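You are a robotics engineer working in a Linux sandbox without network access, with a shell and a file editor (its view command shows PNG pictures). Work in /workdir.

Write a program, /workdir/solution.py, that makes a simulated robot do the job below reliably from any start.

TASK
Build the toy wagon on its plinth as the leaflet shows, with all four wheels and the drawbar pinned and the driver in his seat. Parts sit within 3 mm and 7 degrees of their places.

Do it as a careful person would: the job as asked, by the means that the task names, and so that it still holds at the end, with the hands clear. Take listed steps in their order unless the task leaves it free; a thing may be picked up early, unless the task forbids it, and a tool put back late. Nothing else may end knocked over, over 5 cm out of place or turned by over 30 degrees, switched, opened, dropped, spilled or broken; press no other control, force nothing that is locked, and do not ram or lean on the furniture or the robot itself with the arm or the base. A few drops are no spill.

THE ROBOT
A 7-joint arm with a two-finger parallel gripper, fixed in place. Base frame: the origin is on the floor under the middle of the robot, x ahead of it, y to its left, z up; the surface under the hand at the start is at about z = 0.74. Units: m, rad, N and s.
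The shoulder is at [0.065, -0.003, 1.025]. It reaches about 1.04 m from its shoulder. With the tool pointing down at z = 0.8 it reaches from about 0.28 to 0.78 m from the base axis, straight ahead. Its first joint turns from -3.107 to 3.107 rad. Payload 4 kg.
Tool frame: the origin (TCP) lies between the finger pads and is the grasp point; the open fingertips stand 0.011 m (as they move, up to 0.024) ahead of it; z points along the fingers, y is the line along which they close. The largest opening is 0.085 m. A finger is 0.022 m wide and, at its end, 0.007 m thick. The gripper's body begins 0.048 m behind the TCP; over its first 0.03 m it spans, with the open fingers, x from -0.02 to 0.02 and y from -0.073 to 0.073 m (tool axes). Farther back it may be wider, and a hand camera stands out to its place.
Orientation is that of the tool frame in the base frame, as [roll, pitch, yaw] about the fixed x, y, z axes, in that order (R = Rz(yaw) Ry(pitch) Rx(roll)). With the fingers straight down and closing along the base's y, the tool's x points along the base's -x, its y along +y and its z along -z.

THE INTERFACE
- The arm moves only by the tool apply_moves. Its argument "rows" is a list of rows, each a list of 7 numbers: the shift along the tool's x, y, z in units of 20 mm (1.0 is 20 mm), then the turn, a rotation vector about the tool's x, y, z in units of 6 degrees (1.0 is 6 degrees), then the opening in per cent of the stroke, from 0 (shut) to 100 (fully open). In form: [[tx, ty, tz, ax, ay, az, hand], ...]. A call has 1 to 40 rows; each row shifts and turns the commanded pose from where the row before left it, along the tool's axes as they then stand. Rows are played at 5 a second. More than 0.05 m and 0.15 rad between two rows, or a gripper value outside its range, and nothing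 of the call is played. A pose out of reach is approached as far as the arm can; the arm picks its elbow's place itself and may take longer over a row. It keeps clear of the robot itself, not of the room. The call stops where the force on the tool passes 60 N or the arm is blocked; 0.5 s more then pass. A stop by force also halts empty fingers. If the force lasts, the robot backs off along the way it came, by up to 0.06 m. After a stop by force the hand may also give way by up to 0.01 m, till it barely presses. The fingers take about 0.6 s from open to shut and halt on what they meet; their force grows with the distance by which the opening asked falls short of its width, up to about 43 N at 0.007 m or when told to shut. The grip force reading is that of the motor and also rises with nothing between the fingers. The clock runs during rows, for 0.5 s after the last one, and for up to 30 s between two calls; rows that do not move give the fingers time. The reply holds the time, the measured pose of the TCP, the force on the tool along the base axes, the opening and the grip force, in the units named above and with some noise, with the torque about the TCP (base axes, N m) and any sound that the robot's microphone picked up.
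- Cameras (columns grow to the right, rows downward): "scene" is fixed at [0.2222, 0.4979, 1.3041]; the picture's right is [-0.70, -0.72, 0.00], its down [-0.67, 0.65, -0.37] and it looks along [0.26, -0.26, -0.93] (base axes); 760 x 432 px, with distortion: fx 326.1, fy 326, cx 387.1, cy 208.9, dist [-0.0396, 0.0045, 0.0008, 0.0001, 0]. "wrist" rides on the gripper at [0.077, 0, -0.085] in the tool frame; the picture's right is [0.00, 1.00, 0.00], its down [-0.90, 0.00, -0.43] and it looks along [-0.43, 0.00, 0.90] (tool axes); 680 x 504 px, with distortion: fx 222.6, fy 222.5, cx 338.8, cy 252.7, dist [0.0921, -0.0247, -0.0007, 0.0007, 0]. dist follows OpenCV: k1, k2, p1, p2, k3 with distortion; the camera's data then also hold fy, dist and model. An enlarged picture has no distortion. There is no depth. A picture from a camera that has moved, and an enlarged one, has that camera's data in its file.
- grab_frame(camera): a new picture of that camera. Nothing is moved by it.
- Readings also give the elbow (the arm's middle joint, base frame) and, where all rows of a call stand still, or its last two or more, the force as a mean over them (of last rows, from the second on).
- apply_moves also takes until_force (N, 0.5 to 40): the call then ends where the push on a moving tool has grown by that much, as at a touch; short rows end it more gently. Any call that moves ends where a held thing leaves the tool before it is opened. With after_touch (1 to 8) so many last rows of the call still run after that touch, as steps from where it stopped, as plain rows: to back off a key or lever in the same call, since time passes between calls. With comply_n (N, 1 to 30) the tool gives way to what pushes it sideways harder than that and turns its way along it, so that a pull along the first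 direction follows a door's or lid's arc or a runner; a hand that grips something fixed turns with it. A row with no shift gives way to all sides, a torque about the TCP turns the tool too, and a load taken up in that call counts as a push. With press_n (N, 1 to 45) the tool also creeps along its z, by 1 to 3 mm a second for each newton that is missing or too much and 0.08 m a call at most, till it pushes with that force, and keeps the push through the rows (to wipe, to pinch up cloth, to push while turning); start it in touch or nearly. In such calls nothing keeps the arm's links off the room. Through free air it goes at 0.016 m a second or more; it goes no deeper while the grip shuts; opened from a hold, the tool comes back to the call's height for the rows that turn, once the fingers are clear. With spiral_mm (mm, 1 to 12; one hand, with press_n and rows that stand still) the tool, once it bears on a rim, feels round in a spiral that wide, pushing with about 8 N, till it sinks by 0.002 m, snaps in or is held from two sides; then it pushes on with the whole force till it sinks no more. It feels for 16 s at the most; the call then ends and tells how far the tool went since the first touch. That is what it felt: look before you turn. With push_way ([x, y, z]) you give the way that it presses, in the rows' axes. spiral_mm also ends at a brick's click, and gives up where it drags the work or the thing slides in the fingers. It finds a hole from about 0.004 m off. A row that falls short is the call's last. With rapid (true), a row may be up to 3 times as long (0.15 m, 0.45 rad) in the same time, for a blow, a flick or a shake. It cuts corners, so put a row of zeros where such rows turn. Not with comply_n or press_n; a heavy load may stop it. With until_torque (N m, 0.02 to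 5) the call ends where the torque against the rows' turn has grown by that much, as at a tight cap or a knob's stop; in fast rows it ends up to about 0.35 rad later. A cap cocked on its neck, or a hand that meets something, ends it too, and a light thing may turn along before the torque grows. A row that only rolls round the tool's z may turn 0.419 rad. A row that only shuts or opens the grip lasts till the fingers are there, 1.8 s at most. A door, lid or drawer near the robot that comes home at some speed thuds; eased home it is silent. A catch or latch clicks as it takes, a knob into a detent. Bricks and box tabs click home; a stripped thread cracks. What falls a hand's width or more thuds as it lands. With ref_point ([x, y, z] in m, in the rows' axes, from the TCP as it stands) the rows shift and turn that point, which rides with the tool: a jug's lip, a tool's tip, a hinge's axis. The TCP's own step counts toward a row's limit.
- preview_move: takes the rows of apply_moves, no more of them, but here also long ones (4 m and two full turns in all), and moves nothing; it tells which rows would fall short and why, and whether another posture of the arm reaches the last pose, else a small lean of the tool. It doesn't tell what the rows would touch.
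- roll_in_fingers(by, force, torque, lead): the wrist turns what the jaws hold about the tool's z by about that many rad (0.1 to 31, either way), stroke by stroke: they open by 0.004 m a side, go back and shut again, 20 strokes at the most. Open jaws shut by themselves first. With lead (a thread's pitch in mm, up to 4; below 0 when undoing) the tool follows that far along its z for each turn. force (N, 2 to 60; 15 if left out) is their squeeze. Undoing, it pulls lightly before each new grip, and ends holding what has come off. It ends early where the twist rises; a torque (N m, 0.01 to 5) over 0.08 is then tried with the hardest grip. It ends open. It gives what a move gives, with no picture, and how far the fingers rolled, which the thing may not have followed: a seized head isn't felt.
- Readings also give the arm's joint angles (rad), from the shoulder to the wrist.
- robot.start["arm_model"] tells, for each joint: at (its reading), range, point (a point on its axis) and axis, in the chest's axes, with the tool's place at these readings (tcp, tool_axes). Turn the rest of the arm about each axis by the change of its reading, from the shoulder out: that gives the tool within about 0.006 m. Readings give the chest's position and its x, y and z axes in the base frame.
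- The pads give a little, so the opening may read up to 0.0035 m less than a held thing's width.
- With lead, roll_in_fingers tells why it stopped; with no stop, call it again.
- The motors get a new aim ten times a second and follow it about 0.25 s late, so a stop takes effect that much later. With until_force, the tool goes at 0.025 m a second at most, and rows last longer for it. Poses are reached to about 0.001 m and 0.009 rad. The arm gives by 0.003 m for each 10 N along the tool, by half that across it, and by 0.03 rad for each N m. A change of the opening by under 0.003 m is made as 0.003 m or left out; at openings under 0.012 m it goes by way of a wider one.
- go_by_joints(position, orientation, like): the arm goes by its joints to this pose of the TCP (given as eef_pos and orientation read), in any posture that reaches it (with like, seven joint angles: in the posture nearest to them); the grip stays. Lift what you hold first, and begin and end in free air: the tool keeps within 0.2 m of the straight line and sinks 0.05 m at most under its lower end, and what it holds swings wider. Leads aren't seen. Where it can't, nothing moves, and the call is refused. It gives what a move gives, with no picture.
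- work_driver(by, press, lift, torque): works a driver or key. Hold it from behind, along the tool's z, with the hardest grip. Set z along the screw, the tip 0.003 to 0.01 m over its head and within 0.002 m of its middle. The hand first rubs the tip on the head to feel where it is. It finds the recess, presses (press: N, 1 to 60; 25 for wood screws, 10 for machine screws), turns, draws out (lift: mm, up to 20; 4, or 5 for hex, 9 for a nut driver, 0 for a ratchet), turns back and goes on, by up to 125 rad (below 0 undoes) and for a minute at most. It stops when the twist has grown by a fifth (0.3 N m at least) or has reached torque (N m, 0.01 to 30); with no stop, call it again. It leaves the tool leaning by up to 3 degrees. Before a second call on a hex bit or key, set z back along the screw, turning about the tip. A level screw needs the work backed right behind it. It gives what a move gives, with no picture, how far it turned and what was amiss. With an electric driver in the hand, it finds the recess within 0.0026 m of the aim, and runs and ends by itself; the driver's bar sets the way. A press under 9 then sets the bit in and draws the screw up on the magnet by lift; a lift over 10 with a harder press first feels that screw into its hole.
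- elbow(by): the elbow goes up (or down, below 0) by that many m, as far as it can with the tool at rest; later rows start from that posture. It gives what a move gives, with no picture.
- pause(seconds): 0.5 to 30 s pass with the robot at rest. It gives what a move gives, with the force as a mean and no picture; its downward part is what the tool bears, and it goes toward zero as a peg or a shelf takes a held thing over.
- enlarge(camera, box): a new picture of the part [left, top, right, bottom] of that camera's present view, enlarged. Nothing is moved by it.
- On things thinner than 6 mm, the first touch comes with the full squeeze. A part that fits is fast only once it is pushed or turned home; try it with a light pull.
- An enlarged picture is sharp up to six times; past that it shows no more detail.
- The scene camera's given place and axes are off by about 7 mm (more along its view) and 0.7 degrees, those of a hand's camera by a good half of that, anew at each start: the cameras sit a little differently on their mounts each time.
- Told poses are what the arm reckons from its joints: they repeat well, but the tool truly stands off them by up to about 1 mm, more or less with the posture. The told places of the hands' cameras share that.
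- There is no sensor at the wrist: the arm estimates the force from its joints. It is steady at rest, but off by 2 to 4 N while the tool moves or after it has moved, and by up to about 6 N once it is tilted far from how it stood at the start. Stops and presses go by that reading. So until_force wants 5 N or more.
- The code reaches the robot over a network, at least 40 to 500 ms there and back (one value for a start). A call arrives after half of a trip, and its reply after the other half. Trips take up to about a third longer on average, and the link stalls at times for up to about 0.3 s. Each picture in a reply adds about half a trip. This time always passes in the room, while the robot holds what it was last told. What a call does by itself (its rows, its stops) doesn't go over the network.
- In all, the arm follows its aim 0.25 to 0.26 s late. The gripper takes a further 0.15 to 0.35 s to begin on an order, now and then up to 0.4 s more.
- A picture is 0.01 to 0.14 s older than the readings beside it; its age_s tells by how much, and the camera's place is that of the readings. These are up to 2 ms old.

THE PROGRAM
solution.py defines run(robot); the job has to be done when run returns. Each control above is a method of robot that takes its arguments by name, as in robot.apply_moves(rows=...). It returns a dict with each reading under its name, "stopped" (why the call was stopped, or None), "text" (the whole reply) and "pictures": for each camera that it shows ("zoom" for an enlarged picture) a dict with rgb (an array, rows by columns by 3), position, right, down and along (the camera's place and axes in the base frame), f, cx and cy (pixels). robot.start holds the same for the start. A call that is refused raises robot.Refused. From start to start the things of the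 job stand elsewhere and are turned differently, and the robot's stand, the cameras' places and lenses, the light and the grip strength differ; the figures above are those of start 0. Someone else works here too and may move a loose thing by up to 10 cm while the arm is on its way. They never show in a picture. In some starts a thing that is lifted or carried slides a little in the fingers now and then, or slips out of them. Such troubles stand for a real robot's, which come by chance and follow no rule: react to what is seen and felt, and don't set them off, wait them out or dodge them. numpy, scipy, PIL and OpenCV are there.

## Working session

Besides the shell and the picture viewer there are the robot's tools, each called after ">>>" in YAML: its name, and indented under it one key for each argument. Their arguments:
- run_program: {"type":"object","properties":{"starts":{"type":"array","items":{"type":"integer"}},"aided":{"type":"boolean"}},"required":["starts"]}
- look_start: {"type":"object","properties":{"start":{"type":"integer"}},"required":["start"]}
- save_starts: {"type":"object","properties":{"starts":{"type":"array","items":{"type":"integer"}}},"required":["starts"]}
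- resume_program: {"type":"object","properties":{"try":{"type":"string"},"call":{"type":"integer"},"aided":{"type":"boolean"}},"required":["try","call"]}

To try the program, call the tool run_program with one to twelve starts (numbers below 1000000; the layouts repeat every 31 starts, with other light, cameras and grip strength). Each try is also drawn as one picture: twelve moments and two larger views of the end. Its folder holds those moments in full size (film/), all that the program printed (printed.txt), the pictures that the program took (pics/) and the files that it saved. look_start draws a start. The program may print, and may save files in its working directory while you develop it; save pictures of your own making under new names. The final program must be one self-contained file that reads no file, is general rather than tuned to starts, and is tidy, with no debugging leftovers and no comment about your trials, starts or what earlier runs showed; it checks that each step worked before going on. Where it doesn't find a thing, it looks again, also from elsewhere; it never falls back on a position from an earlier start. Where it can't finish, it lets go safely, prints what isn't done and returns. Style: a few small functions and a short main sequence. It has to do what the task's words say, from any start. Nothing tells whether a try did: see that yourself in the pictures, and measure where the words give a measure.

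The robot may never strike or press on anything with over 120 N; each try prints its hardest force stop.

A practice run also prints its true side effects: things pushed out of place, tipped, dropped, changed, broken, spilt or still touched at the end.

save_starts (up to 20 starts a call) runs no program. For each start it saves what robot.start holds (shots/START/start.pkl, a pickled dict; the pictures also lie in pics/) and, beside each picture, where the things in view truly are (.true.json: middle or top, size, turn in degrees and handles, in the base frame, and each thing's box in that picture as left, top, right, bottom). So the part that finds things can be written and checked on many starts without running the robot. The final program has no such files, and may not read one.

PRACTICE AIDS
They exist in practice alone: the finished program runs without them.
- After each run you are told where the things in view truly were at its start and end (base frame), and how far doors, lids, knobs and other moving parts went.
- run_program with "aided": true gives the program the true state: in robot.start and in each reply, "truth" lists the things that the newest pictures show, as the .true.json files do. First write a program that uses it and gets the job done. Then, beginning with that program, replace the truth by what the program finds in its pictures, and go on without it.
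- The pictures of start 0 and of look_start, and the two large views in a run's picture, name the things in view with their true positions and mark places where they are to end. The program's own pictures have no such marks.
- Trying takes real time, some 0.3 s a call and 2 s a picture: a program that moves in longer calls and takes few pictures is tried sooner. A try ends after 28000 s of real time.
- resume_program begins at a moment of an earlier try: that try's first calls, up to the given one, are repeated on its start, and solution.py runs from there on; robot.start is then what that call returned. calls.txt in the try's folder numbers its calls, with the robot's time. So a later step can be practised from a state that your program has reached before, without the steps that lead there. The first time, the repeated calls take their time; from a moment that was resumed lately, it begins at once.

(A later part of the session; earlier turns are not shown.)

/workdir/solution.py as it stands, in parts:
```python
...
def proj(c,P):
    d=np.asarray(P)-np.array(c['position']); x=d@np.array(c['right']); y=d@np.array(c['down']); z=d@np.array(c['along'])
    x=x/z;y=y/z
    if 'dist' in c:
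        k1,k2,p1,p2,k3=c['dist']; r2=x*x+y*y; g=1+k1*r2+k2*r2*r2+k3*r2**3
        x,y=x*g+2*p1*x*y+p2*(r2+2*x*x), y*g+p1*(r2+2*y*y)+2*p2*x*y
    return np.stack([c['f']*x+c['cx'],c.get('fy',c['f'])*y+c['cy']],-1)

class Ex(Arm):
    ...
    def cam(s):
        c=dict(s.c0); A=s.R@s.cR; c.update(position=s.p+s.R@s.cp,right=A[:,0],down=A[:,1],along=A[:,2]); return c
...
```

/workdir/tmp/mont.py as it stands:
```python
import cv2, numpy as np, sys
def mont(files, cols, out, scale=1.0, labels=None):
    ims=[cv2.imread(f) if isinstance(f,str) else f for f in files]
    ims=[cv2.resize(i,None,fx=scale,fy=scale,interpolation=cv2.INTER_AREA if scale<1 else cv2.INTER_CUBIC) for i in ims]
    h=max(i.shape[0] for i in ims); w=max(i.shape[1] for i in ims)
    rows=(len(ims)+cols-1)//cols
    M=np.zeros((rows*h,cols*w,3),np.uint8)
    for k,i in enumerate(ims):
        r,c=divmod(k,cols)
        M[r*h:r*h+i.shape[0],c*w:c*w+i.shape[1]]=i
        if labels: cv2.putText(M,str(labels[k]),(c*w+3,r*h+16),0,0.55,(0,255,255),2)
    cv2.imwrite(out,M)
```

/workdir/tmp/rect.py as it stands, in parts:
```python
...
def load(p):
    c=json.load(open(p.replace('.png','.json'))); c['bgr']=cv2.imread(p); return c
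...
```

View /workdir/tmp/a.png

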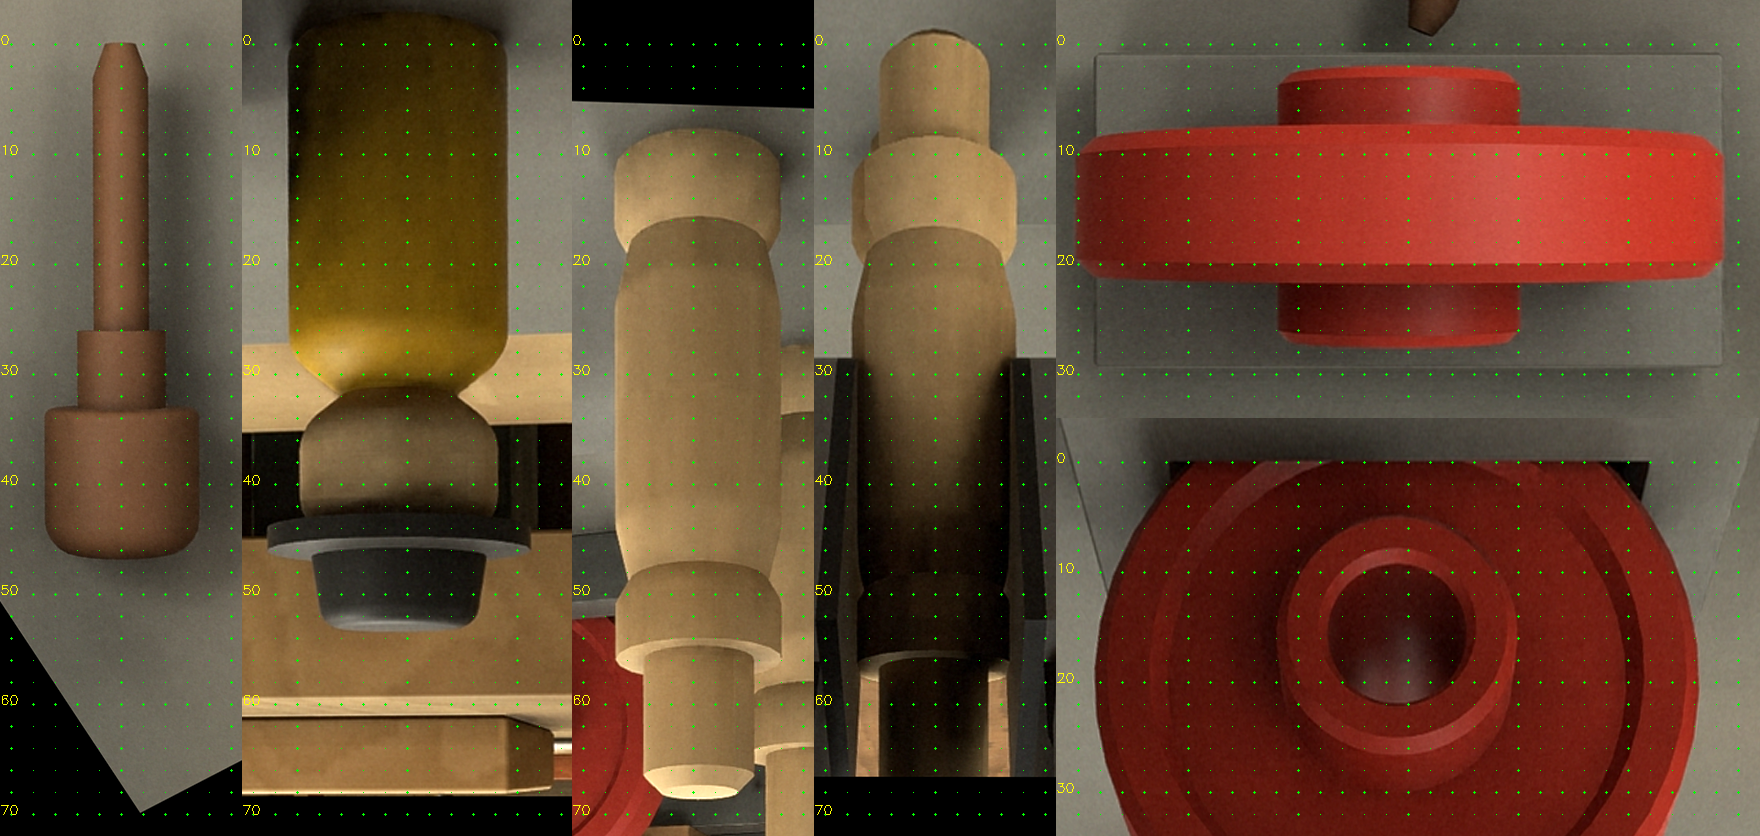

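```bash
mkdir -p /workdir/src && cd /workdir
cat > build.sh <<'E'
#!/bin/bash
# build.sh [dev files...]
cd /workdir
python3 - "$@" <<'P'
import glob,sys
body='\n\n'.join(open(f).read() for f in sorted(glob.glob('src/[0-9]*.py')))
open('lib.py','w').write(body)
open('solution.py','w').write('\n\n'.join([body]+[open(f).read() for f in sys.argv[1:]]))
P
python3 -c "import solution"
E
chmod +x build.sh
cat > src/10_geometry.py <<'E'
"""Builds the toy wagon on its plinth, in the order of the leaflet.

Every part is found by fitting its shape to pictures of the hand camera. A planner picks a grip that suits both
where the part lies and where it goes, by way of a holder or a free spot on the mat if it has to. Each part is
measured again in the fingers, put in under a force guard and looked at afterwards.

Lengths are in mm, angles in rad unless named otherwise, and poses are 4 x 4 matrices in the base frame.
"""
from functools import lru_cache
from itertools import product

import cv2
import numpy as np
from scipy.spatial import cKDTree
from scipy.spatial.transform import Rotation

X, Y, Z = np.eye(3)
DEG = np.pi / 180


class Setback(Exception):
    """A step did not work; it may when it is tried afresh."""


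# ---------------------------------------------------------------- geometry

def frame(at=(0, 0, 0), turn=(0, 0, 0)):
    pose = np.eye(4)
    pose[:3, :3] = cv2.Rodrigues(np.array(turn, float))[0]
    pose[:3, 3] = at
    return pose


def axes_frame(y, z, at=(0, 0, 0)):
    pose = frame(at)
    pose[:3, :3] = np.column_stack([np.cross(y, z), y, z])
    return pose


def inv(pose):
    return np.linalg.inv(pose)


def moved(pose, points):
    return np.asarray(points) @ pose[:3, :3].T + pose[:3, 3]


def shifted(poses, by):
    poses = poses.copy()
    poses[..., :3, 3] += by
    return poses


def norm(vectors):
    return np.linalg.norm(vectors, axis=-1)


def unit(vectors):
    return vectors / np.maximum(norm(vectors), 1e-9)[..., None]


def dot(a, b):
    return np.sum(a * b, axis=-1)


def turn_of(pose):
    return Rotation.from_matrix(pose[:3, :3]).as_rotvec()


def turn_between(a, b):
    """The shortest turn that takes direction a to direction b."""
    axis = np.cross(a, b)
    return (unit(axis) if norm(axis) > 1e-9 else X) * np.arctan2(norm(axis), a @ b)


def heading(vector):
    return np.arctan2(vector[..., 1], vector[..., 0])


def line(start, end, step=45.0, turn=0.14):
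    """Poses in even steps from start (left out) to end."""
    shift, spin = end[:3, 3] - start[:3, 3], turn_of(inv(start) @ end)
    count = int(np.ceil(max(norm(shift) / step, norm(spin) / turn, 1)))
    return [shifted(start @ frame(turn=spin * k / count), shift * k / count) for k in range(1, count + 1)]


def ring(count):
    angles = (np.arange(count) + 0.5) * 2 * np.pi / count
    return np.column_stack([np.cos(angles), np.sin(angles), np.zeros(count)])


def middles(length, step):
    """Where the pieces of a length, cut into steps, have their middles, from -1 to 1."""
    count = max(1, int(np.ceil(length / step)))
    return (np.arange(count) + 0.5) * 2 / count - 1
E
cat > src/20_shapes.py <<'E'
# ---------------------------------------------------------------- shapes

GREY, WOOD, BROWN, RED, BLUE, YELLOW = range(6)
OUTLINE, CREASE, RIM = range(3)
CORNERS = np.array(list(product((-1, 1), repeat=3)))


class Shape:
    """A rigid body: solids that hide and hinder, balls that fill it, hulls to draw it and edge samples to fit it."""

    def __init__(self, step=1.5):
        self.step = step
        self.solids, self.hulls = [], []
        self.balls, self.corners = np.zeros((0, 4)), np.zeros((0, 3))
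        self.edges = np.zeros((0, 14))  # point, tangent, the normals of both faces, colour, sort of edge

    def add_edges(self, points, tangents, one, other, colour, sort):
        columns = np.broadcast_arrays(points, tangents, one, other)
        self.edges = np.vstack([self.edges, np.hstack([*columns, np.tile([colour, sort], (len(points), 1))])])

    def add_solid(self, pose, half, is_round, corners, colour):
        self.solids.append((pose, half, is_round))
        self.hulls.append((corners, colour))
        self.corners = np.vstack([self.corners, corners])
        radius = half.min()
        room = (half - radius) * ((0.7, 0.7, 1) if is_round else 1)
        grid = [np.linspace(-r, r, min(int(np.ceil(1.3 * r / radius)) + 1, 16)) for r in room]
        inner = [[*moved(pose, centre), radius] for centre in product(*grid)]
        outer = [[*corner, 0] for corner in corners[::2 if is_round else 1]]
        self.balls = np.vstack([self.balls, inner, outer])

    def box(self, xs, ys, zs, colour=GREY, at=np.eye(4)):
        low, high = np.sort([xs, ys, zs]).T
        half, pose = (high - low) / 2, at @ frame((high + low) / 2)
        self.add_solid(pose, half, False, moved(pose, CORNERS * half), colour)
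        for k, i, j in product(range(3), (-1, 1), (-1, 1)):
            along, one, other = np.roll(pose[:3, :3].T, -k, axis=0) * [[1], [i], [j]]
            a, b, c = np.roll(half, -k)
            points = pose[:3, 3] + one * b + other * c + np.outer(middles(2 * a, self.step) * a, along)
            self.add_edges(points, along, one, other, colour, CREASE)
        return self

    def turned(self, profile, colour=GREY, at=np.eye(4)):
        """A body of revolution about z; the profile lists (height, radius) from the bottom up."""
        profile = np.array([(profile[0][0], 0), *profile, (profile[-1][0], 0)], float)
        slopes, turn = unit(np.diff(profile, axis=0)), at[:3, :3].T
        for (height, radius), before, after in zip(profile[1:], slopes, slopes[1:]):
            if before[1] * after[0] > before[0] * after[1]:
                out = ring(max(12, int(2 * np.pi * radius / self.step)))
                faces = [(out * rise - Z * flare) @ turn for rise, flare in (before, after)]
                self.add_edges(moved(at, out * radius + Z * height), np.cross(Z, out) @ turn, *faces, colour, OUTLINE)
        for (z0, r0), (z1, r1), (rise, flare) in zip(profile, profile[1:], slopes):
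            if z1 > z0:
                corners = moved(at, np.vstack([ring(16) * r0 + Z * z0, ring(16) * r1 + Z * z1]))
                half = np.array([min(r0, r1), min(r0, r1), (z1 - z0) / 2])
                self.add_solid(at @ frame(Z * (z0 + z1) / 2), half, True, corners, colour)
                faces, out = ring(60), unit(ring(60) + np.roll(ring(60), 1, axis=0))
                faces = (faces * rise - Z * flare) @ turn
                for share in (middles(z1 - z0, self.step) + 1) / 2:
                    points = moved(at, out * (r0 + (r1 - r0) * share) + Z * (z0 + (z1 - z0) * share))
                    self.add_edges(points, (Z * rise + out * flare) @ turn, faces, np.roll(faces, 1, axis=0),
                                   colour, OUTLINE)
        return self

    def hole(self, centre, radius, colour=GREY, facing=Z):
        out = moved(frame(turn=turn_between(Z, facing)), ring(20))
        self.add_edges(centre + out * radius, np.cross(facing, out), facing, -out, colour, RIM)
        return self

    @property
    def middle(self):
        return (self.corners.min(axis=0) + self.corners.max(axis=0)) / 2


class Thing:
    """A shape at a pose."""

    def __init__(self, shape, pose):
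        self.shape, self.pose = shape, pose

    @property
    def middle(self):
        return moved(self.pose, self.shape.middle)

    @property
    def corners(self):
        return moved(self.pose, self.shape.corners)

    def distance(self, points):
        """How far the points are from the surface, below 0 inside."""
        nearest = np.full(len(points), np.inf)
        for pose, half, is_round in self.shape.solids:
            over = np.abs(moved(inv(self.pose @ pose), points))
            over = np.column_stack([norm(over[:, :2]), over[:, 2]]) - half[1:] if is_round else over - half
            nearest = np.minimum(nearest, norm(np.maximum(over, 0)) + np.minimum(over.max(axis=1), 0))
        return nearest

    def hides(self, points, eye, grown):
        """Which of the points the thing, grown by a margin, hides from the eye."""
        hidden = np.zeros(len(points), bool)
        for pose, half, is_round in self.shape.solids:
            back, half = inv(self.pose @ pose), half + grown
            start = moved(back, points)
            way = moved(back, eye) - start + 1e-9
            enter, leave = np.sort([(-half - start) / way, (half - start) / way], axis=0)
            if is_round:
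                a, b = dot(way[:, :2], way[:, :2]), dot(way[:, :2], start[:, :2])
                root = np.sqrt(np.maximum(b * b - a * (dot(start[:, :2], start[:, :2]) - half[0] ** 2), 0))
                enter[:, :2], leave[:, :2] = ((-b - root) / a)[:, None], ((-b + root) / a)[:, None]
            hidden |= np.maximum(enter.max(axis=1), 0) < np.minimum(leave.min(axis=1), 1)
        return hidden


def clearance(balls, poses, things, enough=12.0):
    """For each pose of a body of balls, its gap to the nearest of the things, up to enough."""
    poses = np.asarray(poses).reshape(-1, 4, 4)
    points = (balls[:, :3] @ poses[:, :3, :3].transpose(0, 2, 1) + poses[:, None, :3, 3]).reshape(-1, 3)
    radii = np.tile(balls[:, 3], len(poses))
    gaps = np.full(len(poses), float(enough))
    for thing in things:
        low, high = thing.corners.min(axis=0) - enough, thing.corners.max(axis=0) + enough
        near = np.flatnonzero(points[:, 2] - radii < high[2])
        for k in (0, 1):
            near = near[(points[near, k] + radii[near] > low[k]) & (points[near, k] - radii[near] < high[k])]
        if len(near):
            np.minimum.at(gaps, near // len(balls), thing.distance(points[near]) - radii[near])
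    return gaps


# ---------------------------------------------------------------- the hand

STROKE = 85.0
PAD_HALF_WIDTH = 11.0
PLAY = 9.0  # by how much the fingers stand wider than a part as they come and go


def fingertip(opening):
    """How far the fingertips stand ahead of the tool's origin; they swing on links."""
    return np.sqrt(57.15 ** 2 - (opening / 2 - 5.7) ** 2) - 32.9


@lru_cache(None)
def finger_shape(opening):
    shape, tip, pad = Shape(step=100), fingertip(opening), opening / 2
    for side in (frame(), frame(turn=Z * np.pi)):
        shape.box((-PAD_HALF_WIDTH, PAD_HALF_WIDTH), (pad, pad + 7), (tip - 38, tip), at=side)
        shape.box((-8, 8), (pad + 3, pad + 14), (tip - 40, tip - 7), at=side)
        shape.box((-15, 15), (pad + 2, pad + 32), (tip - 58, tip - 37), at=side)
        for width, start, end in ((20, (13, -84), (pad + 8, tip - 38)), (15, (57, -82), (pad + 27, tip - 48))):
            start, end = np.r_[0, start], np.r_[0, end]
            link = side @ frame(start, turn_between(Z, unit(end - start)))
            shape.box((-width, width), (-7, 10), (-6, norm(end - start)), at=link)
    return shape.box((-21, 21), (-42, 42), (-90, -48))


@lru_cache(None)
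def hand_balls(opening):
    """The fingers with the gripper's body, the wrist and the cameras on both sides."""
    body = Shape(step=100).turned([(-150, 44), (-76, 44)]).turned([(-360, 52), (-150, 52)])
    body.box((-95, -40), (-50, 50), (-205, -140))
    body.box((-25, 25), (-25, 25), (-30, 4), at=frame((77, 0, -85), Y * -25.5 * DEG))
    return np.vstack([finger_shape(opening).balls, body.balls])
E
cat > src/25_kit.py <<'E'
# ---------------------------------------------------------------- the kit

# The wagon's frame has its origin in the middle of the deck's top, x toward the tail and z up.
BENCH_HEIGHT = 740.0
MAT, BENCH, AXLE = -63.0, -75.0, -28.0
MAT_X, MAT_Y = (-230, 115), (-440, 440)
AXLE_ENDS = list(product((62, -62), (1, -1)))
HITCH_HOLE = (-88, 0)
SEAT_HOLES = [(-52, 18), (-52, -18)]
STAKE_HOLES = list(product((82, -8), (28, -28)))
DECK_HOLES = np.array([HITCH_HOLE, *SEAT_HOLES, *STAKE_HOLES], float)


def chassis_shape():
    shape = Shape(step=2.5).box((-100, 100), (-40, 40), (-16, 0), WOOD).box((-100, -74), (-20, 20), (-34, -16), WOOD)
    for (x, y), radius in zip(DECK_HOLES, (3, 4.5, 4.5, 5.5, 5.5, 5.5, 5.5)):
        shape.hole((x, y, 0), radius, WOOD)
    for x in (-62, 62):
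        shape.box((x - 12, x + 12), (-48, 48), (-40, -16), WOOD)
    for x, side in AXLE_ENDS:
        shape.turned([(47, 6), (86.5, 6), (88, 4.5)], WOOD, frame((x, 0, AXLE), X * -side * np.pi / 2))
        out = ring(20)
        rim = out * 3 + np.outer(np.sqrt(36 - (3 * out[:, 0]) ** 2), Z) + (x, side * 77.5, AXLE)
        shape.add_edges(rim, unit(np.roll(rim, 1, axis=0) - np.roll(rim, -1, axis=0)), Z, -out, WOOD, RIM)
    return shape


def block_shape(half_x, half_y, height, holes=(), radius=0):
    shape = Shape(step=2.5).box((-half_x, half_x), (-half_y, half_y), (-height, 0))
    for x, y in holes:
        shape.hole((x, y, 0), radius)
    return shape


class Kind:
    """A sort of part: its shape, the turns that leave it the same, the ways it can lie and the ways to grip it."""

    def __init__(self, name, count, colour, shape, same, ups):
        self.name, self.count, self.colour, self.shape = name, count, colour, shape
        self.is_round = same is None
        turns = [Z * k * 15 * DEG for k in range(24)] if self.is_round else [0 * Z, *(axis * np.pi for axis in same)]
        self.same = np.array([frame(turn=turn) for turn in turns])
        self.ups = unit(np.array(ups, float))
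        self.grips, self.widths, self.costs = np.zeros((0, 4, 4)), np.zeros(0), np.zeros(0)

    def grip(self, points, width, closing, toward, reach, leans, cost=0.0):
        """Adds grips about the points. The tool leans off toward by the leans (degrees, either way) about the
        closing line, and the foremost corner of the pads gets by reach beyond the point."""
        for point, lean, flip in product(points, sorted({*leans, *(-np.array(leans))}), (1, -1)):
            sin, cos = abs(np.sin(lean * DEG)), np.cos(lean * DEG)
            tool = axes_frame(closing * flip, moved(frame(turn=closing * lean * DEG), toward), point)
            inset = min(PAD_HALF_WIDTH, reach / 2 / max(sin, 1e-6))
            aside = (PAD_HALF_WIDTH - inset) * np.sign(tool[:3, 0] @ toward)
            tool = tool @ frame((-aside, 0, (reach - inset * sin) / cos - fingertip(width)))
            self.grips = np.append(self.grips, [tool], axis=0)
            self.widths, self.costs = np.append(self.widths, width), np.append(self.costs, cost)
        return self

    def lying(self, up, yaw, at):
        """Its pose when it rests with that direction up and its middle over a point of a level surface."""
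        pose = frame(turn=Z * yaw) @ frame(turn=turn_between(up, Z))
        middle = moved(pose, self.shape.middle)
        return shifted(pose, at - np.r_[middle[:2], moved(pose, self.shape.corners)[:, 2].min()])


def pin_kind():
    shape = Shape(1.0).turned([(0, 1.25), (3, 2.5), (26, 2.5), (26, 4), (33, 4), (33, 6), (34, 7), (43, 7), (45, 6),
                               (46, 4)], BROWN)
    kind = Kind("linchpin", 5, BROWN, shape, None, [X, -Z])
    kind.grip([(0, 0, 38.5)], 14, Y, -X, 5.5, (0, 15, 30, 38, 45, 52, 60))
    kind.grip([(x, 0, 38.5) for x in (-4, 4)], 14, Y, -Z, 5.5, (0, 8))
    kind.grip([(0, 0, 38.5)], 14, Y, -Z, 5.5, (0, 16, 24))
    kind.grip([(0, 0, 13)], 5, Y, -X, 5.0, (0, 20, 45), 4)
    return kind.grip([(0, 0, 12)], 5, Y, Z, 8.0, (0, 20), 4)


def wheel_kind():
    shape = Shape(2.0).turned([(-12, 10), (-11, 11), (-6, 11), (-6, 27.5), (-4.5, 29), (4.5, 29), (6, 27.5), (6, 11),
                               (11, 11), (12, 10)], RED)
    shape.hole(Z * 12, 7.5, RED).hole(Z * -12, 7.5, RED, -Z)
    kind = Kind("wheel", 4, RED, shape, None, [X, Z, (0.33, 0, 0.94)])
    kind.grip([(0, 0, 0)], 58, Y, -X, 12.0, (0, 8, 16))
    return kind.grip([(0, 0, 0)], 58, Y, -Z, 9.0, (0, 20, 35, 45, 55), 1)


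def stake_kind():
    shape = Shape().turned([(0, 3.5), (1.5, 5), (11, 5), (11, 7.5), (18, 7.5), (19.5, 6.3), (24, 7.5), (44, 7.5),
                            (48.5, 6.3), (50, 7.5), (56, 7.5), (56, 5), (66.5, 5), (68, 3.5)], WOOD)
    kind = Kind("stake", 4, WOOD, shape, None, [X])
    kind.grip([(0, 0, 46)], 15, Y, -Z, 12.0, (0, 10, 20, 30))
    return kind.grip([(0, 0, 36)], 15, Y, -X, 6.0, (0, 20, 35, 45, 55), 1)


def driver_kind():
    shape = Shape().turned([(0, 8.5), (1.5, 10), (27, 10), (30, 8.3), (32, 5.5)], YELLOW)
    shape.turned([(32, 5.5), (33.5, 7.6), (36, 9), (40, 9), (44, 7.5)], WOOD)
    shape.turned([(44, 12), (46, 12), (46, 8), (52, 7.3), (53, 6)], GREY)
    kind = Kind("driver", 1, YELLOW, shape, None, [Z, (1, 0, 0.047)])
    kind.grip([(0, 0, 45)], 24, Y, -Z, 9.0, (0, 10, 20, 30), 1)
    return kind.grip([(0, 0, 20)], 20, Y, -X, 7.0, (0, 20, 35, 45))


def rail_kind():
    shape = Shape(2.5).box((-61, 61), (-10, 10), (-5.5, 5.5), BLUE)
    for x, side in product((-45, 45), (1, -1)):
        shape.hole((x, 0, 5.5 * side), 5.5, BLUE, Z * side)
    kind = Kind("side rail", 2, BLUE, shape, (X, Y, Z), [Z, Y])
    for x, cost in ((0, 0), (22, 1.5), (48, 5)):
        kind.grip([(x, 0, 0)], 20, Y, -Z, 4.0, (0, 10, 20, 30, 40), cost)
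    return kind


def drawbar_kind():
    shape = Shape(2.0).box((-80, 11), (-8, 8), (-5, 5), BLUE).box((11, 14), (-6.8, 6.8), (-4.2, 4.2), BLUE)
    shape.box((-92, -80), (-24, 24), (-5, 5), BLUE).hole(Z * 5, 3.3, BLUE).hole(Z * -5, 3.3, BLUE, -Z)
    kind = Kind("drawbar", 1, BLUE, shape, (X,), [Z])
    kind.grip([(-50, 0, 0)], 16, Y, -Z, 3.5, (0, 10, 20, 30, 40))
    kind.grip([(-86, 0, 0)], 48, Y, -Z, 3.5, (0, 15, 30), 4)
    return kind.grip([(-5, 0, 0)], 16, Y, -Z, 3.5, (0, 15, 30, 40), 4)


def seat_kind():
    shape = Shape().box((-15, 15), (-28, 28), (0, 18), BLUE).box((11.5, 15), (-28, 28), (18, 32), BLUE)
    shape.hole(Z * 18, 10.5, BLUE)
    for y in (-18, 18):
        shape.turned([(-10, 2.8), (-8.8, 4), (0, 4)], WOOD, frame(Y * y))
    ups = [Z, (-0.63, 0, 0.77), (0.63, 0, 0.77), -X, X, (0.47, 0, -0.88), Y, -Y]
    kind = Kind("seat", 1, BLUE, shape, (), ups)
    kind.grip([(0, 0, 9)], 56, Y, -Z, 6.5, (0, 10, 20, 30, 40))
    for toward in (X, -X, Z):
        kind.grip([(0, 0, 9)], 56, Y, toward, 7.0, (0, 20, 40), 2)
    return kind


PIN, WHEEL, STAKE, DRIVER = pin_kind(), wheel_kind(), stake_kind(), driver_kind()
RAIL, DRAWBAR, SEAT = rail_kind(), drawbar_kind(), seat_kind()
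KINDS = (WHEEL, STAKE, RAIL, DRAWBAR, SEAT, DRIVER, PIN)
E
cat > src/30_vision.py <<'E'
# ---------------------------------------------------------------- seeing

# For each colour, the range of log(red / green) and of log(green / blue) once the mat is made neutral.
HUES = np.array([(-0.2, 0.15, -0.2, 0.2), (0.05, 0.6, 0.05, 0.9), (0.22, 0.9, 0.0, 0.7), (0.6, 9, -1, 1),
                 (-9, -0.2, -9, -0.12), (0.0, 0.8, 0.75, 9)])


def likeness(rgb, colour):
    """From 0 to 1, how much the pixels look like the colour."""
    logs, hues = np.log(rgb + 5), HUES[colour]
    warm, gold = logs[..., 0] - logs[..., 1], logs[..., 1] - logs[..., 2]
    inside = np.minimum(np.minimum(warm - hues[..., 0], hues[..., 1] - warm),
                        np.minimum(gold - hues[..., 2], hues[..., 3] - gold))
    return np.clip(0.5 + inside / 0.12, 0, 1)


class View:
    """A picture without distortion, with the poses of the camera and the fingers as it was taken."""

    def __init__(self, picture, camera, fingers, white):
        self.rgb = (picture["rgb"] / white).astype(np.float32)
        self.f, self.centre = picture["f"], np.array([picture["cx"], picture["cy"]])
        self.size = np.array(self.rgb.shape[1::-1])
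        self.camera, self.fingers = camera, fingers
        self.blurs = {}

    @property
    def eye(self):
        return self.camera[:3, 3]

    def pixels(self, points):
        local = moved(inv(self.camera), points)
        return self.centre + self.f * local[..., :2] / np.maximum(local[..., 2:], 1)

    def ray(self, pixel):
        return unit(self.camera[:3, :3] @ np.r_[(pixel - self.centre) / self.f, 1])

    def at_height(self, pixel, height):
        ray = self.ray(pixel)
        return self.eye + ray * (height - self.eye[2]) / ray[2]

    def colours(self, pixels, blur=0.7):
        if blur not in self.blurs:
            self.blurs[blur] = cv2.GaussianBlur(self.rgb, (0, 0), blur)
        return cv2.remap(self.blurs[blur], pixels.astype(np.float32), None, cv2.INTER_LINEAR,
                         borderMode=cv2.BORDER_REPLICATE)

    def shows(self, points, things=()):
        """Which of the points are in the picture, with neither the fingers nor the things before them."""
        pixels = self.pixels(points)
        seen = np.all((pixels > 3) & (pixels < self.size - 4), axis=1)
        for thing in (self.fingers, *things):
            outline = self.pixels(thing.corners)
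            near = seen & np.all((pixels > outline.min(axis=0) - 15) & (pixels < outline.max(axis=0) + 15), axis=1)
            if near.any():
                ahead = points[near] + 2.5 * unit(self.eye - points[near])
                seen[near] = ~thing.hides(ahead, self.eye, 0.6)
        return seen

    def draw(self, mask, thing, colour=None, origin=0, scale=1.0):
        """Fills the thing's outline, or that of its pieces of one colour, into a mask."""
        for corners, own in thing.shape.hulls:
            if colour in (None, own):
                pixels = np.clip((self.pixels(moved(thing.pose, corners)) - origin) * scale, -9000, 9000)
                cv2.fillConvexPoly(mask, cv2.convexHull(np.round(pixels * 8).astype(np.int32)), 1, shift=3)
        return mask


def visible_edges(thing, view, others):
    """The edge samples that the view should show: points, outward normals across the line of sight, colours, sorts."""
    edges = thing.shape.edges
    sight = unit(moved(inv(thing.pose), view.eye) - edges[:, :3])
    one, other = dot(sight, edges[:, 6:9]), dot(sight, edges[:, 9:12])
    sorts = np.where((one * other < 0) & (edges[:, 13] != RIM), OUTLINE, edges[:, 13])
    keep = np.choose(sorts.astype(int), [one * other < 0, np.minimum(one, other) > 0.15, one > 0.2])
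    away = np.where(((one > other) | (sorts == RIM))[:, None], edges[:, 9:12], edges[:, 6:9])[keep]
    edges, sorts, out = edges[keep], sorts[keep], unit(np.cross(edges[keep, 3:6], sight[keep]))
    out = (out * np.sign(dot(out, away))[:, None]) @ thing.pose[:3, :3].T
    points = moved(thing.pose, edges[:, :3])
    off = moved(thing.pose, edges[:, :3] + 0.3 * unit(edges[:, 6:9] + edges[:, 9:12]))
    keep = view.shows(points, others) & ~thing.hides(off + 0.2 * out * (sorts == OUTLINE)[:, None], view.eye, 0)
    return points[keep], out[keep], edges[keep, 12].astype(int), sorts[keep]


def match_edges(thing, view, others, reach):
    """Looks for each visible edge sample within reach. Gives points, normals, how far along its normal each edge
    was found, whether it was found, and how long a pixel is there."""
    points, out, colours, sorts = visible_edges(thing, view, others)
    if not len(points):
        return points, out, np.zeros(0), np.zeros(0, bool), np.ones(0)
    pixels = view.pixels(points)
    across = unit((out @ view.camera[:3, :3])[:, :2])
    grain = 0.1 / dot(view.pixels(points + 0.1 * out) - pixels, across)
    stride = max(1, int(round(reach / np.median(grain) / 12)))
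    span = int(np.clip(reach / np.median(grain) / stride, 3, 18))
    steps = np.arange(-span - 3, span + 4) * stride
    track = pixels[:, None] + steps[:, None] * across[:, None]
    beside = (across @ [[0, 1], [-1, 0]])[:, None] * 1.5
    rgb = sum(view.colours(track + k * beside, 0.7 * min(stride, 3)) for k in (-1, 0, 1)) / 3
    like = likeness(rgb, colours[:, None])
    slope = norm(rgb[:, 2:] - rgb[:, :-2])
    strength = slope / (norm(rgb[:, 1:-1]) + 40)
    before, here, after = slope[:, 1:-3], slope[:, 2:-2], slope[:, 3:-1]
    merit = np.sqrt(strength[:, 2:-2]) * ((here >= before) & (here > after) & (strength[:, 2:-2] > 0.025))
    merit *= like[:, :-6] * (1 - 0.6 * like[:, 6:] * (sorts == OUTLINE)[:, None])
    merit *= (sorts != RIM)[:, None] | (norm(rgb[:, 5:-1]) < norm(rgb[:, 1:-5]))
    merit *= np.exp(-0.7 * np.linspace(-1, 1, 2 * span + 1) ** 2)
    best = np.arange(len(points)), merit.argmax(axis=1)
    fine = (after[best] - before[best]) / np.maximum(4 * here[best] - 2 * before[best] - 2 * after[best], 1e-6)
    return points, out, (steps[3:-3][best[1]] + stride * np.clip(fine, -1, 1)) * grain, merit[best] > 0.03, grain


def levers(pivot, points, normals):
    """How far the points go along their normals for a shift and turn of the pivot's frame."""
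    normals = normals @ pivot[:3, :3]
    return np.hstack([normals, np.cross(moved(inv(pivot), points), normals)])


def robust_step(rows, gaps, noise, state, spread, reach):
    """The change of state that closes most of the gaps, where the state is expected within spread of 0."""
    step, share = np.zeros(len(state)), min(1.0, 60 / max(len(gaps), 1))
    for scale in (reach, reach / 2, reach / 4, reach / 6):
        scale = np.maximum(scale, 1.5 * noise)
        weights = share / np.maximum(noise, scale / 3) ** 2 / (1 + ((gaps - rows @ step) / scale) ** 2) ** 2
        step = np.linalg.solve(rows.T * weights @ rows + np.diag(spread ** -2.0),
                               rows.T @ (weights * gaps) - state / spread ** 2)
    return step


def reaches(first):
    return [first] + [first * 0.6 ** k for k in range(12) if first * 0.6 ** k > 0.6] + [0.6, 0.5]


def fit(thing, views, spread, others=(), reach=4.0, pivot=None):
    """Fits a thing's edges to the views. spread tells by how much it may be off, in mm and degrees along the pivot's
    axes. Gives the pose and the share of the edges that lie where they should."""
    pivot = frame(thing.middle) if pivot is None else pivot
    spread = np.array(spread) * (1, 1, 1, DEG, DEG, DEG)
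    state, trial = np.zeros(6), Thing(thing.shape, thing.pose)
    for reach in reaches(reach):
        matches = [match_edges(trial, view, others, reach) for view in views]
        points, out, gaps, found, grain = (np.concatenate(column) for column in zip(*matches))
        if found.sum() < 12:
            return thing.pose, 0.0
        rows = levers(pivot @ frame(state[:3]), points, out)
        step = robust_step(rows[found], gaps[found], 0.06 + 0.4 * grain[found], state, spread, reach)
        state += step
        trial.pose = pivot @ frame(state[:3], state[3:]) @ inv(pivot) @ thing.pose
    return trial.pose, np.mean(found & (np.abs(gaps - rows @ step) < 0.3 + 0.8 * grain))


def fit_mount(chassis, views):
    """Fits the chassis and the error of the camera's mounting together, to views with the hand turned differently."""
    spread = np.array([20, 20, 0.1, 0.004, 0.004, 0.2, 6, 6, 6, 0.015, 0.015, 0.015])
    state, start, cameras = np.zeros(12), chassis.pose, [view.camera for view in views]
    for reach in [9.0, *reaches(9.0)]:
        columns = []
        for view in views:
            points, out, gaps, found, grain = match_edges(chassis, view, (), reach)
            rows = np.hstack([levers(chassis.pose, points, out), -levers(view.camera, points, out)])
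            columns.append((rows, gaps, found, grain))
        rows, gaps, found, grain = (np.concatenate(column) for column in zip(*columns))
        state += robust_step(rows[found], gaps[found], 0.4 * grain[found], state, spread, reach)
        chassis.pose, error = start @ frame(state[:3], state[3:6]), frame(state[6:9], state[9:])
        for view, camera in zip(views, cameras):
            view.camera = camera @ error
    return error, np.mean(found & (np.abs(gaps) < 0.3 + 0.8 * grain))


def plan_view(view, pose, xs, ys):
    """The picture laid out on the xy plane of a pose, at one pixel a millimetre."""
    x, y = np.meshgrid(np.arange(*xs, dtype=np.float32), np.arange(*ys, dtype=np.float32))
    pixels = view.pixels(moved(pose, np.dstack([x, y, 0 * x])))
    return view.colours(pixels) * np.all((pixels > 0) & (pixels < view.size), axis=-1)[..., None]


def spot_deck(view, height):
    """The pose of the deck from the pattern of its holes, or None; height is about where its top is."""
    corner = np.round(view.eye[:2]) - 700
    plan = plan_view(view, frame((*corner, height)), (0, 1400), (0, 1400))
    filled = cv2.morphologyEx(plan, cv2.MORPH_CLOSE, np.ones((17, 17), np.uint8))
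    dark = (plan[..., 0] < 0.68 * filled[..., 0]) & (filled[..., 0] > 1.25 * filled[..., 2])
    _, _, stats, centres = cv2.connectedComponentsWithStats(dark.astype(np.uint8))
    centres = centres[(stats[:, 4] > 8) & (stats[:, 2:4].max(axis=1) < 20)] + corner
    if len(centres) < 6:
        return None
    spots, holes, tree = centres @ (1, 1j), DECK_HOLES @ (1, 1j), cKDTree(centres)
    best, pose = 0, None
    for a, b in ((1, 4), (2, 3), (3, 6)):
        turns = (spots[None] - spots[:, None]) / (holes[b] - holes[a])
        for i, j in np.argwhere(np.abs(np.abs(turns) - 1) < 0.15):
            expected = spots[i] + turns[i, j] * (holes - holes[a])
            misses, nearest = tree.query(np.column_stack([expected.real, expected.imag]))
            merit = np.sum(np.maximum(3 - misses, 0))
            if np.sum(misses < 2.5) >= 6 and merit > best:
                turn, at = np.polyfit(holes[misses < 2.5], spots[nearest[misses < 2.5]], 1)
                middle = view.eye + ((at.real, at.imag, height) - view.eye) / abs(turn)
                best, pose = merit, frame(middle, Z * np.angle(turn))
    return pose
E
./build.sh && cat > tmp/dbg.py <<'E'
import sys,json,glob,time,pickle; sys.path.insert(0,'/workdir'); sys.path.insert(0,'/workdir/tmp')
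from lib import *
import lib
from mont import mont
np.set_printoptions(precision=2,suppress=True,linewidth=170)
def loadpic(f):
    c=json.load(open(f.replace('.png','.json'))); c['rgb']=cv2.imread(f)[...,::-1].copy()
    for k in('position','right','down','along'): c[k]=np.array(c[k])
    return c
def overlay(view,things,others=(),gain=1.3,sc=1,im=None):
    if im is None: im=cv2.resize(np.clip(view.rgb[...,::-1]*gain,0,255).astype(np.uint8),None,fx=sc,fy=sc,interpolation=cv2.INTER_CUBIC)
    for t in things:
        p,o,g,f,gr=match_edges(t,view,[x for x in others if x is not t],0.6)
        for q,gg,ff,r in zip(view.pixels(p),g,f,gr):
            cv2.circle(im,tuple(np.round(((q+0.5)*sc-0.5)*8).astype(int)),8,(0,255,0) if ff and abs(gg)<0.3+0.8*r else (255,0,255),-1,cv2.LINE_AA,3)
    return im
E
cat > tmp/t1.py <<'E'
from dbg import *
MOUNT=np.eye(4); MOUNT[:3,:3]=np.array([[0,1,0],[-0.9026,0,-0.4303],[-0.4303,0,0.9026]]).T; MOUNT[:3,3]=(77,0,-85)
ERR=np.eye(4)
def V(n,op=85):
    c=loadpic(f'data/m20/{n:03d}_zoom.png'); cam=frame(c['position']*1000); cam[:3,:3]=np.column_stack([c['right'],c['down'],c['along']])
    return View(c,cam@ERR,Thing(finger_shape(op),cam@inv(MOUNT)),np.array([1.02,1,0.86]))
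vs=[V(n) for n in (2,5,7,10)]
t=time.time(); P=spot_deck(vs[1],815); print(P[:3,3],time.time()-t)
ch=Thing(chassis_shape(),P); ch.pose[2,3]=815
t=time.time(); ERR,s=fit_mount(ch,vs); print(ERR[:3,3],turn_of(ERR)*1000,s,ch.pose[:3,3],turn_of(ch.pose)/DEG,time.time()-t)
C=frame(ch.pose[:3,3],Z*heading(ch.pose[:3,0]))
ims=[]
def F(name,shape,pose,ns,spread,reach=4,op=85):
    th=Thing(shape,C@pose); v=[V(n,op) for n in ns]; t=time.time(); th.pose,s=fit(th,v,spread,reach=reach)
    L=inv(C)@th.pose; print(name,ns,L[:3,3],turn_of(L)/DEG,'score %.2f t %.2f'%(s,time.time()-t)); ims.append(overlay(v[0],[th])); return th
if __name__=='__main__':
  fl=(5,5,5,3,3,10)
  for n in (14,15,20,86): F('ch',ch.shape,frame(),[n],(2,2,2,.1,.1,.1),2)
  F('wheel',WHEEL.shape,frame((-50,-195,-32),X*np.pi/2),[29,24],fl)
  F('pin',PIN.shape,PIN.lying(X,33*DEG,np.array([62,-134,MAT]))@frame(),[33],fl)
  F('pin',PIN.shape,PIN.lying(X,213*DEG,np.array([62,-134,MAT]))@frame(),[33],fl)
  F('rail',RAIL.shape,frame((-181,-85,-57.5),Z*10*DEG),[40,54],fl)
  F('seat',SEAT.shape,frame((-175,-10,-53),Z*189*DEG),[41,54,87],fl)
  F('driver',DRIVER.shape,frame((-163,-306,-63)),[48,54],fl)
  F('drawbar',DRAWBAR.shape,frame((-183.4,272.4,-58),Z*86*DEG),[60,61,66],fl)
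  F('stake',STAKE.shape,frame((-40.6,344.7,-60)),[78,73],fl)
  F('seatblock',block_shape(14,32,14,[(0,18),(0,-18)],4.5),frame((-160,-155,-49)),[38,40],(5,5,5,.1,.1,1))
  F('rblock',block_shape(14,35,28,[(0,20),(0,-20)],3),frame((-130,-285,-35)),[39,48],(5,5,5,.1,.1,1))
  F('lblock',block_shape(14,55,28,[(0,40),(0,0),(0,-40)],3),frame((-130,305,-35)),[62,67],(5,5,5,.1,.1,1))
  F('sblock',block_shape(39,39,14),frame((-18,322.5,-49)),[73],(5,5,.1,.1,.1,1))
  mont([ims[i] for i in (0,2,4,8,9,12)],3,'tmp/a.png',0.9)
  pickle.dump(ims,open('tmp/ims.pkl','wb'))
E
python3 tmp/t1.py
```

```text
[457.42 390.62 812.67] 0.32016491889953613
[-0.12  2.36 -1.95] [-5.6   0.91  0.74] 0.9524196827978854 [459.27 389.16 815.  ] [ 0.03 -0.04 47.74] 0.28928470611572266
ch [14] [-0.76  0.47  0.48] [0.1  0.04 0.05] score 0.89 t 0.04
ch [15] [0.3  0.8  0.17] [ 0.07  0.   -0.03] score 0.90 t 0.04
ch [20] [-0.35 -0.35  1.01] [0.04 0.   0.03] score 0.98 t 0.04
ch [86] [0.27 0.29 0.84] [ 0.06 -0.16 -0.  ] score 0.95 t 0.05
wheel [29, 24] [ -52.08 -195.21  -31.48] [90.08  0.32 -0.4 ] score 0.81 t 0.04
pin [33] [  81.64 -121.92  -53.28] [ 26.44 -88.95  25.36] score 0.98 t 0.02
pin [33] [  46.43 -150.75  -49.36] [-101.81  -43.62  -98.55] score 0.40 t 0.02
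rail [40, 54] [-181.45  -84.1   -57.04] [-0.36 -0.09  9.94] score 0.88 t 0.02
seat [41, 54, 87] [-175.07   -9.61  -52.6 ] [   0.55   -0.05 -170.98] score 0.93 t 0.07
driver [48, 54] [-163.07 -305.25  -62.44] [3.12 0.13 2.73] score 0.73 t 0.05
drawbar [60, 61, 66] [-182.99  273.59  -57.9 ] [ 1.71  1.66 85.85] score 0.74 t 0.04
stake [78, 73] [-39.65 345.13 -58.88] [ 0.03 -0.01  2.44] score 0.87 t 0.04
seatblock [38, 40] [-160.42 -152.52  -80.31] [-0.    0.   -0.03] score 0.55 t 0.02
rblock [39, 48] [-131.22 -280.4   -32.93] [-0.2  -0.04 -0.15] score 0.71 t 0.01
lblock [62, 67] [-129.59  305.41  -33.88] [-0.07  0.14 -0.15] score 0.89 t 0.03
sblock [73] [-16.72 321.87 -49.  ] [0.01 0.01 0.05] score 0.59 t 0.01
```

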